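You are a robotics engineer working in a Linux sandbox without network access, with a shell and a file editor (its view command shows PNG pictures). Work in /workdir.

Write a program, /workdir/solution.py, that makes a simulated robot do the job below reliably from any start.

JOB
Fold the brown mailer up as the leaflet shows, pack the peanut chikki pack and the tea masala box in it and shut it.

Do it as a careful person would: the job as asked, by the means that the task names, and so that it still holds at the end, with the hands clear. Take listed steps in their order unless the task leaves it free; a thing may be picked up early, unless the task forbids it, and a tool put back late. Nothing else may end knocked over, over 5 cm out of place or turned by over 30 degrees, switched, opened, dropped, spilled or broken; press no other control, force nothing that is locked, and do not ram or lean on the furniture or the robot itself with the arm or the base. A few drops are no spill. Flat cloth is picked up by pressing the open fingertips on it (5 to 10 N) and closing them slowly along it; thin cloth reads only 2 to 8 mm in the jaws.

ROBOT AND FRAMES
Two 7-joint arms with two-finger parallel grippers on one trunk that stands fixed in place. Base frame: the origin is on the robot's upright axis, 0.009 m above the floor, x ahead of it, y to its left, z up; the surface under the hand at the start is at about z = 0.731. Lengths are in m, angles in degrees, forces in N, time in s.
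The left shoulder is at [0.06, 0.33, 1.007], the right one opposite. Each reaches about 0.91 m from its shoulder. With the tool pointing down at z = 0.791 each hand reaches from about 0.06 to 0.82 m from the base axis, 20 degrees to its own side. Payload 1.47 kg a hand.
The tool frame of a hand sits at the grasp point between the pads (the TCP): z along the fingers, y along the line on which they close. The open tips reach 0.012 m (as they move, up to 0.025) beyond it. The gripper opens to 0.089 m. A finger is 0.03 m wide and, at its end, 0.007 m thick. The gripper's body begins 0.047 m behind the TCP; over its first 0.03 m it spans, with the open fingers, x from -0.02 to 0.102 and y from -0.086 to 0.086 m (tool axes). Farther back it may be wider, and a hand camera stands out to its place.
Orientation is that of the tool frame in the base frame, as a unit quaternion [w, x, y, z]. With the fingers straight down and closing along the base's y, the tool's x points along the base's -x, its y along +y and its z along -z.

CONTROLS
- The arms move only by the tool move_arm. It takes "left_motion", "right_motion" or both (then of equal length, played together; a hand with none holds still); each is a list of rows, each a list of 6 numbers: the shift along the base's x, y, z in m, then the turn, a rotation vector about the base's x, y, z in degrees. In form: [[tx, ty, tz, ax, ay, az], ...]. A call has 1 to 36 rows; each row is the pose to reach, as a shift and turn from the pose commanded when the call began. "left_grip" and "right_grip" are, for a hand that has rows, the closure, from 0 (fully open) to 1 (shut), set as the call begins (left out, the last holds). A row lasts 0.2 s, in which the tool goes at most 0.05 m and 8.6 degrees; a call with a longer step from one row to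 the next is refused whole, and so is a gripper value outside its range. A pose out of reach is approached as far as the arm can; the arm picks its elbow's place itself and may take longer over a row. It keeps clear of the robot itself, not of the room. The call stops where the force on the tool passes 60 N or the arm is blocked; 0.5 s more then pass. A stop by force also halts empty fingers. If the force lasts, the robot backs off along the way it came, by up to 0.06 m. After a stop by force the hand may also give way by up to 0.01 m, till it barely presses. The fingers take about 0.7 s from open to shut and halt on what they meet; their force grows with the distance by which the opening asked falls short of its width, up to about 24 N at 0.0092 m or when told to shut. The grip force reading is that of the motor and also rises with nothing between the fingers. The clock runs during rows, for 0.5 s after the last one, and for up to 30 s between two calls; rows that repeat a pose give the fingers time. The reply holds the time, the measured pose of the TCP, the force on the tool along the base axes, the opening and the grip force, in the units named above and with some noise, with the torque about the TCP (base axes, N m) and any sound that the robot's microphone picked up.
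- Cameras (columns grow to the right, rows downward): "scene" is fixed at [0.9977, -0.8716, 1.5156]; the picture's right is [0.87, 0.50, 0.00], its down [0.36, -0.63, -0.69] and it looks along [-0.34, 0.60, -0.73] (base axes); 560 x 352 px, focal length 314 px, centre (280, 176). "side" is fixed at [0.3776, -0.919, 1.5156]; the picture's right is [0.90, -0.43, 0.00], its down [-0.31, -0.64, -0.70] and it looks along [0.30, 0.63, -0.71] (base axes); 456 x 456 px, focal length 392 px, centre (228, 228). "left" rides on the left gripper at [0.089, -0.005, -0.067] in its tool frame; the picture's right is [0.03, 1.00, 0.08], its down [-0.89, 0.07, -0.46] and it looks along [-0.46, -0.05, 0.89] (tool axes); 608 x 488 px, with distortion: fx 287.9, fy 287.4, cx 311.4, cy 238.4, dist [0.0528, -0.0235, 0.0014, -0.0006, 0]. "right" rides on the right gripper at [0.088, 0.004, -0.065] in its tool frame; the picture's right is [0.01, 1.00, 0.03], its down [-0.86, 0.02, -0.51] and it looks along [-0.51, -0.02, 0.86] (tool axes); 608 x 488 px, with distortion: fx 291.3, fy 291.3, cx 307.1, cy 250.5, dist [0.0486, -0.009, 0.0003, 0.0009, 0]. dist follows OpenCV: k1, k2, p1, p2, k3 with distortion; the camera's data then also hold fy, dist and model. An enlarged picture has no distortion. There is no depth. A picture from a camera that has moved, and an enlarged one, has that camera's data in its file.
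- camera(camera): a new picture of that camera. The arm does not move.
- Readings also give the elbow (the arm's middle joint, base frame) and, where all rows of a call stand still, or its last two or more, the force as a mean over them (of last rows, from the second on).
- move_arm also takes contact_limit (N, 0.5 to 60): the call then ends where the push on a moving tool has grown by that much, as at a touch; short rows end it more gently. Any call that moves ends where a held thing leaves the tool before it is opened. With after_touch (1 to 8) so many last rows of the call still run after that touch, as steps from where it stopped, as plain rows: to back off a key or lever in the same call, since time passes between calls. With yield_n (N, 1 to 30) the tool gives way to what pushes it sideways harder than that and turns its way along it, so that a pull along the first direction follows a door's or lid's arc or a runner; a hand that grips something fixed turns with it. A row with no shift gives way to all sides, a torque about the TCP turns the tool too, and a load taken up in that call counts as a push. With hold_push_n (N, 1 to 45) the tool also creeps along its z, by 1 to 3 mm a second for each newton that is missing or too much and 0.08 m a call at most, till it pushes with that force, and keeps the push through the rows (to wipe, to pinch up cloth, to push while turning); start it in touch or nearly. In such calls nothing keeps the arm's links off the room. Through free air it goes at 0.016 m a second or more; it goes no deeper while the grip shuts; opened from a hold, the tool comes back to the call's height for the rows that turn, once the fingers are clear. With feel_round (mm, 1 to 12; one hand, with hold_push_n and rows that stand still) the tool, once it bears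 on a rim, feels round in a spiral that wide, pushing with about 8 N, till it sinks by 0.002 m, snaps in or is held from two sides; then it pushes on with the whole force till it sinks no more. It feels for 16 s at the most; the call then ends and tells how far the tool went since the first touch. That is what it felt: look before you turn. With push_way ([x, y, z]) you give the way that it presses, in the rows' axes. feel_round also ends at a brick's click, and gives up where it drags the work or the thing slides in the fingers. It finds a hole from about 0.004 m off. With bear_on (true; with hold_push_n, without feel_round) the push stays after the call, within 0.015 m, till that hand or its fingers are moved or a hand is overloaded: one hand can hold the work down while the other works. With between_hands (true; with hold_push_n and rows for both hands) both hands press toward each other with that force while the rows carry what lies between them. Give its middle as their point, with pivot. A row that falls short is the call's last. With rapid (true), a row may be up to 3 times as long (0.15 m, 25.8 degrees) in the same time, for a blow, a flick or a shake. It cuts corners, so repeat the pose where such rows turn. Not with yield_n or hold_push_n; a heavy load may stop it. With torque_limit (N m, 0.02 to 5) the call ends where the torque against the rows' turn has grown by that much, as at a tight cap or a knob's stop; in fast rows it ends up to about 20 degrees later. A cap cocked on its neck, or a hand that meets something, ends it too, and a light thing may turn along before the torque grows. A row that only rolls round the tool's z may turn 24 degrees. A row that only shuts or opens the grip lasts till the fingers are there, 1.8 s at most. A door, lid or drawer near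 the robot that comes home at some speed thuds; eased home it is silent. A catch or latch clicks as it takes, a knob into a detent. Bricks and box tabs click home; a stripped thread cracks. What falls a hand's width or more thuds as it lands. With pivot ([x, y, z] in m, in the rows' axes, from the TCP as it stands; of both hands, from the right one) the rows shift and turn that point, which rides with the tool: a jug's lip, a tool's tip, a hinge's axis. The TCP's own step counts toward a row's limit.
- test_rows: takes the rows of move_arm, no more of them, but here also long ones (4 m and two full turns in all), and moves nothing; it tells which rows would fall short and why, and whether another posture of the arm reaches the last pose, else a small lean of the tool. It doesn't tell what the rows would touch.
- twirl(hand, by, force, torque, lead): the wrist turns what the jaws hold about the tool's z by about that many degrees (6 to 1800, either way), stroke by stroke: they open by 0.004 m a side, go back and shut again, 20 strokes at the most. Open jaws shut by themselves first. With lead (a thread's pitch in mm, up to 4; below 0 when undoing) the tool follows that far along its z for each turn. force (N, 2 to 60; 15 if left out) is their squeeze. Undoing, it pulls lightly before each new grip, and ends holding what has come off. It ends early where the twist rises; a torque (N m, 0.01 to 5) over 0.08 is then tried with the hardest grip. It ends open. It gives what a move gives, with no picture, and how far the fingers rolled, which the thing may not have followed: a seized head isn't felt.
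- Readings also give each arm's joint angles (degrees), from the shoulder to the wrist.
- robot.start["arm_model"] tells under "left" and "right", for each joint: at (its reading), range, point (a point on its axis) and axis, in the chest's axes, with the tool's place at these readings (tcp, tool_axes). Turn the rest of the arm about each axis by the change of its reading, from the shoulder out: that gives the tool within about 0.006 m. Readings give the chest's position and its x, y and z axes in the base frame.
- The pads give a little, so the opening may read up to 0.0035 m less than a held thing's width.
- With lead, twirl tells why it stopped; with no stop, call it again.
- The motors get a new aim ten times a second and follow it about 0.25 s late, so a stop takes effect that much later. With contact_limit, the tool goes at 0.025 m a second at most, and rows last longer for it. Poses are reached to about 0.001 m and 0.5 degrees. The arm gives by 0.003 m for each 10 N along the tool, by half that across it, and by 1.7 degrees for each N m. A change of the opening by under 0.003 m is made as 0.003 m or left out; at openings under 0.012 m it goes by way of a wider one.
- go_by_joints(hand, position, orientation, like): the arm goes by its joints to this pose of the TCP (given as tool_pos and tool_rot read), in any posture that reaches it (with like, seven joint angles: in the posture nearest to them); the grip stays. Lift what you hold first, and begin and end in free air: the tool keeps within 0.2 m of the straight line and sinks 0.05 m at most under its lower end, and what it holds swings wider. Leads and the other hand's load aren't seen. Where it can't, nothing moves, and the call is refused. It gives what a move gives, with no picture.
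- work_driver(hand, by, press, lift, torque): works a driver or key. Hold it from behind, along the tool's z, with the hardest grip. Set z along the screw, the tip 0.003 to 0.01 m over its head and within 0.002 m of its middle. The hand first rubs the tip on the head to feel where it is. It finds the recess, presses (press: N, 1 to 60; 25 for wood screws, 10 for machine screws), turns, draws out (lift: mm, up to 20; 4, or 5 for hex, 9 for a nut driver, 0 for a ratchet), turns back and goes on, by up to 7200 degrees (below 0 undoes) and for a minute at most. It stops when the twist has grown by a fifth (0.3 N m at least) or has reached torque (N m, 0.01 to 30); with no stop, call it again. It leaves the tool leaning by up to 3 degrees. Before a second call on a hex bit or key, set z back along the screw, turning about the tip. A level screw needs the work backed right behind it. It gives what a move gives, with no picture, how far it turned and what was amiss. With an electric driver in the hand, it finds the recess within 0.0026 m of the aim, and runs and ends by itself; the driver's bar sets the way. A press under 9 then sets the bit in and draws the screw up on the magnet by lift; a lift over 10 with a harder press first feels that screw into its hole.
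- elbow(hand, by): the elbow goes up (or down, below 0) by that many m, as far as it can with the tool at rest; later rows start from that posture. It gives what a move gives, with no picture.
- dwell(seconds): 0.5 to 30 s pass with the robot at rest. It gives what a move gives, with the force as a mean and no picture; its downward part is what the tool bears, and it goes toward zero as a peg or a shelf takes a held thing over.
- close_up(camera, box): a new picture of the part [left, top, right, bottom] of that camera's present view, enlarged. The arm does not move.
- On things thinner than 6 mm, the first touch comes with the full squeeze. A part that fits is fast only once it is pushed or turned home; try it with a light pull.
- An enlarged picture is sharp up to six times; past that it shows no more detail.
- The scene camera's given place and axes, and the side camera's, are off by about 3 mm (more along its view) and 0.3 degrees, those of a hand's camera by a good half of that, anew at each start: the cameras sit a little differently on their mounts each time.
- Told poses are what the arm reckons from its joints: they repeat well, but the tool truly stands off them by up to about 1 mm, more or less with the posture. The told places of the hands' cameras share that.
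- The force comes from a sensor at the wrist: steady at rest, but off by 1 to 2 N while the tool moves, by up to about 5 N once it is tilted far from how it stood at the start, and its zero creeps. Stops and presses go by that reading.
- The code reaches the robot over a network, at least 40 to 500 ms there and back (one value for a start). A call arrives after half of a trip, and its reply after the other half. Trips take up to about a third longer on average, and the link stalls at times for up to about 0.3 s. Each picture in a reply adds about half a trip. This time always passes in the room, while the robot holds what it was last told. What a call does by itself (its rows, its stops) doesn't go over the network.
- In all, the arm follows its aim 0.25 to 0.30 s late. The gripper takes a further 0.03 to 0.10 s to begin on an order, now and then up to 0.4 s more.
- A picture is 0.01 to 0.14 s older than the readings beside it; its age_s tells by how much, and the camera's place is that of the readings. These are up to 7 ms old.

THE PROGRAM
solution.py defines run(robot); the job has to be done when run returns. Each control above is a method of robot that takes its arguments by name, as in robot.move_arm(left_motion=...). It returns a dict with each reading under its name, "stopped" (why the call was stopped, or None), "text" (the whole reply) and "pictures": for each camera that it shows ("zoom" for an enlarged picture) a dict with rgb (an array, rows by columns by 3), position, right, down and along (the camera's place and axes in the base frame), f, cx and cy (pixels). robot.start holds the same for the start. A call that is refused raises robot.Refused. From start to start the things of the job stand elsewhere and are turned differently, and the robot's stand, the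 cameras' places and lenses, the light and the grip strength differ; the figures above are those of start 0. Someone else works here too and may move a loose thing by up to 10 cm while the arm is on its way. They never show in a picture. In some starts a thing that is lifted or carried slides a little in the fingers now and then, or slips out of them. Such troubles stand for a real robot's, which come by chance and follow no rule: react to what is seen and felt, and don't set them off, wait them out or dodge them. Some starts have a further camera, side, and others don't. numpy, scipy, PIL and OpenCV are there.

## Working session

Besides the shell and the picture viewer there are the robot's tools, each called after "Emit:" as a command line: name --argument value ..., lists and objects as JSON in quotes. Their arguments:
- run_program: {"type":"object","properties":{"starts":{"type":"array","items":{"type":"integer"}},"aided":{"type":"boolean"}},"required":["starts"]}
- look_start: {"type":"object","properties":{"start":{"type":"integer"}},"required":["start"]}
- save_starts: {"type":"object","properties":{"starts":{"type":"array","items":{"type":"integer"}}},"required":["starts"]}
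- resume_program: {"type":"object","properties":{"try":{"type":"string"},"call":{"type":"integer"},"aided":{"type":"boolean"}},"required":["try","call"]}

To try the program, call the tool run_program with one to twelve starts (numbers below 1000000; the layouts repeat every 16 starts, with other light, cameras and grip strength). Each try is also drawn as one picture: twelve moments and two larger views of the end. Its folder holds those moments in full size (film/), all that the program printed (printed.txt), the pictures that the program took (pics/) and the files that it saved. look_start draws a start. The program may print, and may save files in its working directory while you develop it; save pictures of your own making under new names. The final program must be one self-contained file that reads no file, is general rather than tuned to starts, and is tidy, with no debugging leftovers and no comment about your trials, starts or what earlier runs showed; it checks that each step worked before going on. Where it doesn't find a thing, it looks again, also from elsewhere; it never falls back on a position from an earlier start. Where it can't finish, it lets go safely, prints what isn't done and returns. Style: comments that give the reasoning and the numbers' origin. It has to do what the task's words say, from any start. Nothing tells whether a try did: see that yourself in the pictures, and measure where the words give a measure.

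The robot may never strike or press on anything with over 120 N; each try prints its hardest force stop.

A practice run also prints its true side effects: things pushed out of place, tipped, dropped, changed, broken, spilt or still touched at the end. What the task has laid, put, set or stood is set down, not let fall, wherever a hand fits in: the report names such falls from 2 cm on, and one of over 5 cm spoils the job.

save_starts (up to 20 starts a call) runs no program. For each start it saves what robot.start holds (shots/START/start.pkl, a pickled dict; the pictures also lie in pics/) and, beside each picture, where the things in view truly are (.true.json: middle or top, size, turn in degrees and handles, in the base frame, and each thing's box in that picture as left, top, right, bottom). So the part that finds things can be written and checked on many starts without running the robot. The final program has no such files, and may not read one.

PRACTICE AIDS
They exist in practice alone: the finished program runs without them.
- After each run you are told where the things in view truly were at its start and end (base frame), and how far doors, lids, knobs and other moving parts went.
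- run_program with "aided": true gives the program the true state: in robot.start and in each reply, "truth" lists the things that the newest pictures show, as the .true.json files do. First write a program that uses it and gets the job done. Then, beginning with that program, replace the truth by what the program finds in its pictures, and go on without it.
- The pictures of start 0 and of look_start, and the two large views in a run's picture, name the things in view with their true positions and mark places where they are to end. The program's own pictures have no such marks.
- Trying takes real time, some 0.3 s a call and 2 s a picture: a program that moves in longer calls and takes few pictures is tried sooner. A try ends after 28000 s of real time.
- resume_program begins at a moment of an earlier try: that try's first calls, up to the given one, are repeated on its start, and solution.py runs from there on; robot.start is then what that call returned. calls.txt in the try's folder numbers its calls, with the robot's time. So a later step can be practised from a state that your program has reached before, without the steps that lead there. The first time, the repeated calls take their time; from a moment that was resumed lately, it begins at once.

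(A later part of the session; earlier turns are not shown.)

```bash
cd /workdir; ls; ls dev; wc dev/p1_core.py dev/p2_eyes.py dev/p3_job.py; cat dev/p1_core.py
```

```text
__pycache__
dev
pics
runs
shots
solution.py
start0
a.png
all.sh
all_left.png
all_right.png
all_scene.png
all_side.png
armmodel.py
blank.png
exp.py
exp2.py
exp3.py
exp4.py
exp5.py
exp6.py
exp7.py
f.sh
g.sh
lay.py
lib0.py
loc.py
log.sh
mk.sh
old
p1_core.py
p1_core_v48.py
p2_eyes.py
p3_job.py
p3_job_v48.py
p3_overbend_draft.txt
reach.py
rec.py
rs.py
shim.py
sim.py
sum.py
sw.py
swept.py
tools.py
tops.sh
z.py
  496  2972 23153 dev/p1_core.py
  284  1847 15613 dev/p2_eyes.py
  591  3938 29001 dev/p3_job.py
 1371  8757 67767 total
"""Fold the brown mailer, pack the peanut chikki pack and the tea masala box in it, and shut it.

The order is the leaflet's: back and front wall, their ears, the side walls rolled in over the ears till their
tabs click into the base, and after the packing the lid's flap, its wings and the lid. One hand holds the mailer
while the other one folds. The card keeps only about 0.6 of a bend beyond its first 20 degrees, so each crease is
bent well past its goal. A hand camera measures the result of each step, and what has not worked is done again.

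Lengths are in mm, angles in degrees, forces in N. Strokes are written in the mailer's frame: its origin is on the
table under the middle of the base, u points toward the lid, v to the left and w up.
"""
import re
from contextlib import contextmanager, suppress
from itertools import product

import cv2
import numpy as np
from scipy.ndimage import map_coordinates
from scipy.optimize import least_squares
from scipy.spatial.transform import Rotation

U, V, W = np.eye(3)


class Failed(Exception):
    """A step did not work."""


def sin(degrees):
    return np.sin(np.radians(degrees))


def cos(degrees):
    return np.cos(np.radians(degrees))


def heading(degrees):
    return np.array([cos(degrees), sin(degrees), 0.0])


def turn(axis, degrees):
    return cv2.Rodrigues(np.asarray(axis, float) * np.radians(degrees))[0]


def turn_between(start, end):
    """Rotation vector, in degrees, that takes one orientation to another."""
    return Rotation.from_matrix(end @ start.T).as_rotvec(degrees=True)


def between(*keys, every=8.0):
    """The keys (numbers or tuples) with more filled in, so that no number changes by more than `every`."""
    keys = np.array(keys, float)
    filled = [keys[0]]
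    for a, b in zip(keys, keys[1:]):
        filled += list(np.linspace(a, b, int(np.ceil(np.abs(b - a).max() / every)) + 1)[1:])
    return filled


def grid(*values):
    """All points with the given values of x, y and z; two of each give the corners of a box."""
    return np.stack(np.meshgrid(*values), -1).reshape(-1, 3).astype(float)


# ---------------------------------------------------------------- the things

# Colours are told by weighted sums of log red, green and blue, taken against the grey table, which cancels light
# and colour cast. In warmth, card is about 0.7. In green, the tea box is 0.25 to 0.6 and card -0.2. Orange also
# weighs brightness, as card in deep shade is as warm as the chikki pack: card stays under 1.0, the pack over 1.2.
WARM, GREEN, ORANGE = np.array([(2.0, -1.0, -1.0), (-1.0, 1.0, 0.0), (2.4, -1.0, -1.0)])

MIDDLE = (570.0, 0.0, 735.0)  # where both arms work best, at the table's nominal height; the search begins there
PACK = (86.0, 44.0, 19.0)  # rough size of either pack, till it is measured
CARD = 3.0  # thickness
RIDGE, WALL = 66.3, 10.0  # height and thickness of a finished side wall


def rectangle(u0, u1, v0, v1):
    return [(u0, v0), (u1, v0), (u1, v1), (u0, v1)]


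def blank_panels():
    """The die-cut of this mailer, as measured on the flat blank; the survey checks it against the pictures.
    Gives name: (parent, a point of the crease, the crease's axis, outline)."""
    flap = [(221, -77), (260, -77), (272, -71), (278, -58), (278, 58), (272, 71), (260, 77), (221, 77)]
    ear = [(57, 90), (114.5, 90), (113, 115), (99.5, 139.5), (61, 139.5), (57, 135.5)]
    wing = [(119.5, 81), (215, 81), (197, 136), (163, 136), (144, 123), (128, 106), (121, 92)]
    panels = {
        'base': (None, None, None, rectangle(-54, 54, -93, 93)),
        'front wall': ('base', (-54, 0), V, rectangle(-117, -54, -90, 90)),
        'back wall': ('base', (54, 0), -V, rectangle(54, 117, -90, 90)),
        'lid': ('back wall', (117, 0), -V, rectangle(117, 221, -81, 81)),
        'tuck flap': ('lid', (221, 0), -V, flap),
    }
    for side, s in (('left ', 1), ('right ', -1)):
        for name, parent, line, outline in (
                ('front ear', 'front wall', 90, [(-u, v) for u, v in ear]),
                ('back ear', 'back wall', 90, ear),
                ('outer wall', 'base', 93, rectangle(-55.5, 55.5, 93, 156)),
                ('wall top', side + 'outer wall', 156, rectangle(-51.5, 51.5, 156, 163.3)),
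                ('inner wall', side + 'wall top', 163.3, [(-51, 163.3), (51, 163.3), (48, 223.5), (-48, 223.5)]),
                ('lid wing', 'lid', 81, wing)):
            panels[side + name] = (parent, (0, s * line), s * U, [(u, s * v) for u, v in outline])
    return panels


PANELS = blank_panels()


def panel_place(name, folds):
    """(shift, rotation) that take a panel's flat (u, v, 0) to its mid-plane with the creases at `folds`."""
    parent, point, axis, _ = PANELS[name]
    if parent is None:
        return W * CARD / 2, np.eye(3)
    shift, rotation = panel_place(parent, folds)
    folded = rotation @ turn(axis, folds.get(name, 0.0))
    return shift + (rotation - folded) @ (*point, 0.0), folded


class Pack:
    """What is known of a pack: the middle of its underside (None till it is seen), its heading and its size."""

    def __init__(self, name, tint, thresholds):
        self.name, self.tint, self.thresholds, self.threshold = name, tint, thresholds, thresholds[0]
        self.origin, self.yaw, self.size = None, 0.0, np.array(PACK)

    def parts(self):
        """Its corners, in the robot's frame."""
        return [self.origin + grid((-0.5, 0.5), (-0.5, 0.5), (0, 1)) * self.size @ turn(W, self.yaw).T]


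class Mailer:
    """What is known of the mailer: its frame in the robot's, and the angle of each crease."""

    tint, threshold = WARM, 0.33

    def __init__(self):
        self.origin, self.yaw, self.squared = np.array(MIDDLE), 0.0, False
        self.folds = {name: 0.0 for name in PANELS if name != 'base'}

    @property
    def axes(self):
        return turn(W, self.yaw)

    def parts(self):
        """The corners of each panel, in the robot's frame."""
        parts = []
        for name, (*_, outline) in PANELS.items():
            shift, rotation = panel_place(name, self.folds)
            corners = np.array([(u, v, w) for u, v in outline for w in (-CARD / 2, CARD / 2)])
            parts.append(self.origin + (shift + corners @ rotation.T) @ self.axes.T)
        return parts

    def raised(self, name):
        """Whether the panel has left the table."""
        return name != 'base' and (self.folds[name] != 0 or self.raised(PANELS[name][0]))


# ---------------------------------------------------------------- poses: (position of the TCP, rotation matrix)

def tool(camera, front=0.0, out=0.0):
    """Fingers down with the hand's camera toward the heading `camera`; then the hand leans to the front and out."""
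    return turn(U, -out) @ turn(V, -front) @ turn(W, camera) @ np.diag([1.0, -1.0, -1.0])


def upright(rotation):
    """The orientation without its lean."""
    return Rotation.align_vectors([-W], [rotation[:, 2]])[0].as_matrix() @ rotation


def tip_z(opening):
    """How far the tips reach past the TCP: they swing on 55 mm links, from 12 mm when open to 25 mm when shut."""
    return np.sqrt(55.0 ** 2 - (opening / 2 - 9.0) ** 2) - 30.0


def put(point, rotation, local):
    """The pose that brings the tool's point `local` to `point`."""
    return np.asarray(point, float) - rotation @ local, rotation


def moved(pose, by):
    return pose[0] + np.asarray(by, float), pose[1]


def tips_at(point, rotation, opening=0.0):
    """The pose with `point` midway between the fingertips."""
    return put(point, rotation, (0.0, 0.0, tip_z(opening)))


def tip_on(point, rotation, opening=0.0, fingers=(-1, 1), normal=W):
    """The pose in which those fingers (by the sign of their tool y) just touch a face at `point`.
    A tip is 30 mm wide with cut corners, and 6 mm thick with a 13 mm rib that begins 9 mm up."""
    corners = np.array([(s * x, finger * (opening / 2 + y), tip_z(opening) - up)
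                        for x, y, up in ((12, 0, 0), (12, 6, 0), (15, 0, 3), (15, 6, 3), (5, 13, 9))
                        for s in (-1, 1) for finger in fingers])
    middle = np.array([0.0, np.mean(fingers) * (opening / 2 + 3), tip_z(opening)])
    standoff = ((middle - corners) @ rotation.T @ normal).max()
    return put(point + standoff * normal, rotation, middle)


def behind(panel, spot, folds, rotation, opening=0.0, fingers=(-1, 1)):
    """The pose with the tips on a panel's outer face, at the place `spot` of the flat blank."""
    shift, axes = panel_place(panel, folds)
    return tip_on(shift + axes @ (*spot, -CARD / 2), rotation, opening, fingers, -axes[:, 2])


def pinching(panel, spot, folds, flat):
    """The pose with the shut tips on a panel at `spot`. On the flat blank the tool would stand at `flat`."""
    shift, axes = panel_place(panel, folds)
    return tips_at(shift + axes @ (*spot, 0.0), axes @ flat)


def in_rows(poses, step):
    """The way from the first pose through the others, cut into rows that the robot takes (under 8.6 degrees)."""
    rows = []
    for (start, start_rotation), (end, end_rotation) in zip(poses, poses[1:]):
        twist = turn_between(start_rotation, end_rotation)
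        count = int(np.ceil(max(np.linalg.norm(end - start) / step, np.linalg.norm(twist) / 8.2, 1.0)))
        rows += [(start + (end - start) * part, turn(twist, part) @ start_rotation)
                 for part in np.arange(1, count + 1) / count]
    return rows


# ---------------------------------------------------------------- the arms

WIDEST = 88.9
STANDBY = np.array([-130.0, 260.0, 230.0])  # in front of and beside the mailer, as high as its open lid


class Arm:
    """The kinematics of one arm, from the robot's own model of it."""

    def __init__(self, model, chest):
        self.at = np.array(model['at'])
        self.low, self.high = np.array(model['range']).T
        self.points = np.array(model['point']) * 1000 + chest
        self.axes = np.array(model['axis']) / np.linalg.norm(model['axis'], axis=1)[:, None]
        self.tcp = np.array(model['tcp']) * 1000 + chest
        self.tool = Rotation.from_matrix(np.array(model['tool_axes']).T).as_matrix()
        self.shoulder = self.points[1]

    def forward(self, joints):
        """The TCP's position and orientation, their Jacobians, and points along the arm from elbow to hand."""
        shift, rotation, points, axes = np.zeros(3), np.eye(3), [], []
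        for point, axis, angle in zip(self.points, self.axes, joints - self.at):
            points.append(shift + rotation @ point)
            axes.append(rotation @ axis)
            rotation = rotation @ turn(axis, angle)
            shift = points[-1] - rotation @ point
        tcp = shift + rotation @ self.tcp
        rotation = rotation @ self.tool
        limb = np.vstack([np.linspace(points[3], points[5], 6), tcp - np.outer((220, 160, 100), rotation[:, 2])])
        return tcp, rotation, np.cross(axes, tcp - points).T, np.transpose(axes), limb

    def solve(self, pose, joints):
        """The joints nearest to those given that reach a pose, and by how many mm they miss it."""
        lever = 300.0  # mm that weigh as much as a radian: the length of hand and wrist
        for _ in range(40):
            position, rotation, linear, angular, _ = self.forward(joints)
            error = np.r_[(pose[0] - position) / lever, np.radians(turn_between(rotation, pose[1]))]
            if np.linalg.norm(error) * lever < 0.3:
                break
            jacobian = np.vstack([linear / lever, angular])
            step = jacobian.T @ np.linalg.solve(jacobian @ jacobian.T + 1e-3 * np.eye(6), error)
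            joints = np.clip(joints + np.degrees(step) * min(1, 0.3 / np.abs(step).max()), self.low, self.high)
        return joints, np.linalg.norm(error) * lever


class Hand:
    """One hand, driven in the mailer's frame. The right one sees that frame mirrored, so each stroke
    is written once, for the left hand and the left half of the blank."""

    def __init__(self, robot, mailer, name):
        self.robot, self.mailer, self.name, self.other = robot, mailer, name, None
        self.side = 1 if name == 'left' else -1
        self.mirror = np.diag([1.0, self.side, 1.0])
        self.arm = Arm(robot.start['arm_model'][name], np.array(robot.start['chest position']) * 1000)
        self.reply = robot.start
        self.target = self.measured()  # the commanded pose, in the robot's frame
        self.zero = np.zeros(3)  # the force sensor's reading in free air
        self.mount = np.zeros(6)  # how far the camera sits off its told place and axes
        self.load = None  # the force with which it leans on the work
        self.busy = self.carrying = False
        self.clicks = 0

    def own(self, panel):
        """The name of a left-hand panel on this hand's side."""
        return panel.replace('left', self.name)

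    def reading(self, what):
        return np.array(self.reply[f'{self.name}_{what}'], float)

    def measured(self):
        return self.reading('tool_pos') * 1000, Rotation.from_quat(np.roll(self.reading('tool_rot'), -1)).as_matrix()

    @property
    def axes(self):
        return self.mailer.axes @ self.mirror

    def local(self, point):
        return (point - self.mailer.origin) @ self.axes

    def to_base(self, pose):
        return self.mailer.origin + self.axes @ pose[0], self.axes @ pose[1] @ self.mirror

    @property
    def aim(self):
        return self.local(self.target[0]), self.axes.T @ self.target[1] @ self.mirror

    @property
    def position(self):
        return self.local(self.measured()[0])

    @property
    def opening(self):
        return float(self.reading('opening')) * 1000

    @property
    def force(self):
        return self.axes.T @ (self.reading('ft_force') - self.zero)

    def limb(self):
        return self.arm.forward(self.reading('joint angles'))[4]

    def parts(self):
        """Boxes round the fingers and knuckles (the first four), palm, camera and forearm, in the robot's frame."""
        (position, rotation), half, tip = self.measured(), self.opening / 2, tip_z(self.opening)
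        boxes = [grid((-x, x), (s * (half - 2), s * y), z) for s in (-1, 1)
                 for x, y, z in ((17, half + 14, (tip - 50, tip + 2)), (10, half / 2 + 66, (-90, tip - 40)))]
        boxes += [grid((-58, 35), (-53, 53), (-170, -45)), grid((30, 115), (-20, 20), (-125, -55))]
        link = grid((-50, 50), (-50, 50), (-50, 50))
        return [position + box @ rotation.T for box in boxes] + [point + link for point in self.limb()[:7]]

    def go(self, *poses, grip=None, step=40.0, settle=0, touch=None):
        """Move through the poses, `step` mm a row at most, with the jaws going to `grip` mm.
        `settle` rows at the end stand still, which gives the jaws time and a mean force.
        With `touch` the move ends where it meets that force, and tells whether it did; other stops are failures."""
        rows = in_rows([self.target, *map(self.to_base, poses)], step)
        rows += rows[-1:] * settle
        options = {'contact_limit': touch} if touch else {}
        if grip is not None:
            options[self.name + '_grip'] = float(np.clip(1 - grip / WIDEST, 0, 1))
        while rows:
            done, (start, start_rotation) = min(len(rows), 36), self.target
            options[self.name + '_motion'] = [
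                np.r_[(position - start) / 1000, turn_between(start_rotation, rotation)].tolist()
                for position, rotation in rows[:done]]
            self.reply = self.robot.move_arm(**options)
            text, stopped = self.reply['text'], self.reply['stopped']
            self.clicks += text.count('click')
            self.target = self.measured() if stopped or 'out of reach' in text else rows[done - 1]
            if stopped:
                self.other.bear_again(self.reply)
                if 'left the tool' not in text:
                    if touch:
                        return True
                    raise Failed(f'the {self.name} hand was stopped')
                if self.carrying:
                    self.carrying = False
                    raise Failed('the pack slipped out of the fingers')
                # Card that has touched both fingers counts as held, so sliding off it ends a call too: go on.
                row = re.search(r'stopped in row (\d+)', text)
                done = (int(row[1]) if row else done) - 1
            rows = rows[done:]
        return False

    def shift(self, by, **options):
        return self.go(moved(self.aim, by), **options)

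    def pinch(self, pose, **options):
        """Shut the jaws on the card."""
        self.go(pose, grip=0, settle=3, **options)
        if not 0.3 * CARD < self.opening < 2.5 * CARD:
            raise Failed(f'the {self.name} hand missed the card')

    def give(self):
        """mm that the tips give way per newton: from the joint servos' stiffness (N m/rad) and the wrist's own."""
        _, rotation, linear, *_ = self.arm.forward(self.reading('joint angles'))
        servos = linear @ np.diag(1e-3 / np.array([1330, 1330, 880, 880, 880, 700, 700])) @ linear.T
        return self.axes.T @ (servos + rotation @ np.diag([0.17, 0.17, 0.33]) @ rotation.T) @ self.axes

    def bear(self, force, within):
        """Lean on what lies ahead till it pushes back with `force`. False if nothing does within so many mm.
        The arm is the spring, so its aim goes as deep as it gives, and not quite along the force."""
        size, start, self.load = np.linalg.norm(force), self.position, None
        for _ in range(12):
            missing = force - self.force
            if abs(missing @ force) / size < 0.8 + 0.1 * size:
                self.load = force
                return True
            too_far = np.linalg.norm(self.position - start) > within
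            if too_far or self.shift(-0.9 * self.give() @ missing, step=4, settle=2, touch=size + 10):
                break
        return False

    def bear_again(self, reply):
        """A stop of the other hand takes this one's push off as well."""
        if self.load is not None:
            self.reply = reply
            self.target = moved(self.measured(), -self.axes @ self.give() @ self.force)
            self.bear(self.load, within=10)

    def let_up(self):
        """Take the load off the way it was put on, so that nothing is dragged."""
        self.load = None
        self.shift(self.give() @ self.force, step=5)

    def room(self, joints, rows, staying):
        """Degrees left to the nearest joint stop while the arm follows the rows; below 0 if it cannot.
        A joint that has to race (50 degrees a row), as near a straight wrist, counts like a stop, and so does
        nearing the other arm (links 100 mm thick). A hand that is `staying` keeps its arm on its own side."""
        least, other = 25.0, self.other.limb()
        for pose in rows:
            before = joints
            joints, miss = self.arm.solve(self.to_base(pose), before)
            limb = self.arm.forward(joints)[4]
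            gap = np.linalg.norm(limb[:, None] - other, axis=2).min() - 100
            if staying:
                gap = min(gap, self.side * limb[0, 1] - 100, self.local(limb[5])[1] - 20)
            least = min(least, *(joints - self.arm.low), *(self.arm.high - joints), 50 - np.abs(joints - before).max(),
                        gap / 2, -miss if miss > 1 else least)
            if least < -30:
                break
        return least

    def posture(self, poses, staying=False):
        """(room, joints) of the posture at the first pose from which the others are best followed.
        The wrist cannot roll right round, so both ways round and several elbow swings are tried, small ones first."""
        first, rows = self.to_base(poses[0]), in_rows([poses[0], *poses], 50)
        reach = first[0] - self.arm.shoulder
        inward = -self.side * np.degrees(np.arctan2(reach[1], reach[0]))
        postures = []
        for swing in (0, 35, -35, 70, -70):
            for roll in (-110, 0, 110):
                joints, miss = self.arm.solve(first, np.array([inward - swing, 0, swing, 110, 0, 80, roll]))
                if miss < 1:
                    room = self.room(joints, rows, staying)
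                    postures.append((room - 0.1 * abs(swing), room, joints.tolist()))
            if postures and max(postures)[0] > 15:
                break
        if not postures:
            raise Failed(f"the work is out of the {self.name} hand's reach")
        return max(postures)[1:]

    def reaches(self, poses):
        return self.posture([(STANDBY, upright(poses[0][1])), *poses])[0] >= 0

    def swing_to(self, pose, then=(), staying=False):
        """Go to a pose high over the table by the joints, in a posture that suits the poses to come."""
        position, rotation = self.to_base(pose)
        goal = dict(hand=self.name, position=(position / 1000).tolist(), like=self.posture([pose, *then], staying)[1],
                    orientation=np.roll(Rotation.from_matrix(rotation).as_quat(), 1).tolist())
        try:
            self.reply = self.robot.go_by_joints(**goal)
        except self.robot.Refused:  # too wide a swing: travel first and change posture there
            self.go((pose[0], self.aim[1]))
            self.reply = self.robot.go_by_joints(**goal)
        self.target = position, rotation
        if self.reply['stopped']:
            self.target = self.measured()
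            raise Failed(f'the {self.name} arm was stopped')

    def enter(self, way_in, work=(), grip=0.0, staying=False):
        """From standby along `way_in`, in a posture that also suits the poses of the `work` to come.
        The last leg feels its way; brushing a flap takes under 8 N."""
        self.swing_to((STANDBY, upright(way_in[0][1])), [*way_in, *work], staying)
        self.busy = True
        self.go(*way_in[:-1], grip=grip, settle=2)
        self.zero = self.reading('ft_force')
        if self.go(way_in[-1], settle=2, touch=8):
            raise Failed(f'something is in the way of the {self.name} hand')

    def leave(self, *way_out):
        """Along `way_out` to standby."""
        self.load = None
        self.go(*way_out, (STANDBY, upright((way_out[-1] if way_out else self.aim)[1])))
        self.busy = False

    def back_out(self):
        """Let go from any state: set down what is carried, ease off, open, and draw back along the fingers."""
        if self.carrying:
            self.shift(-120 * W, touch=4)
        if self.load is not None:
            self.let_up()
            self.shift(2 * W)
        self.carrying = False
        self.go(self.aim, grip=self.opening + 10, settle=2)
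        position, rotation = moved(self.aim, -55 * self.aim[1][:, 2])
        self.leave((position, rotation), (np.r_[position[:2], STANDBY[2] + 40], rotation))


def let_go(hand):
    """Get both hands clear; one that holds the mailer goes last."""
    for each in sorted((hand, hand.other), key=lambda each: each.load is not None):
        for _ in range(3):
            if each.busy:
                with suppress(Failed, hand.robot.Refused):
                    each.back_out()
```

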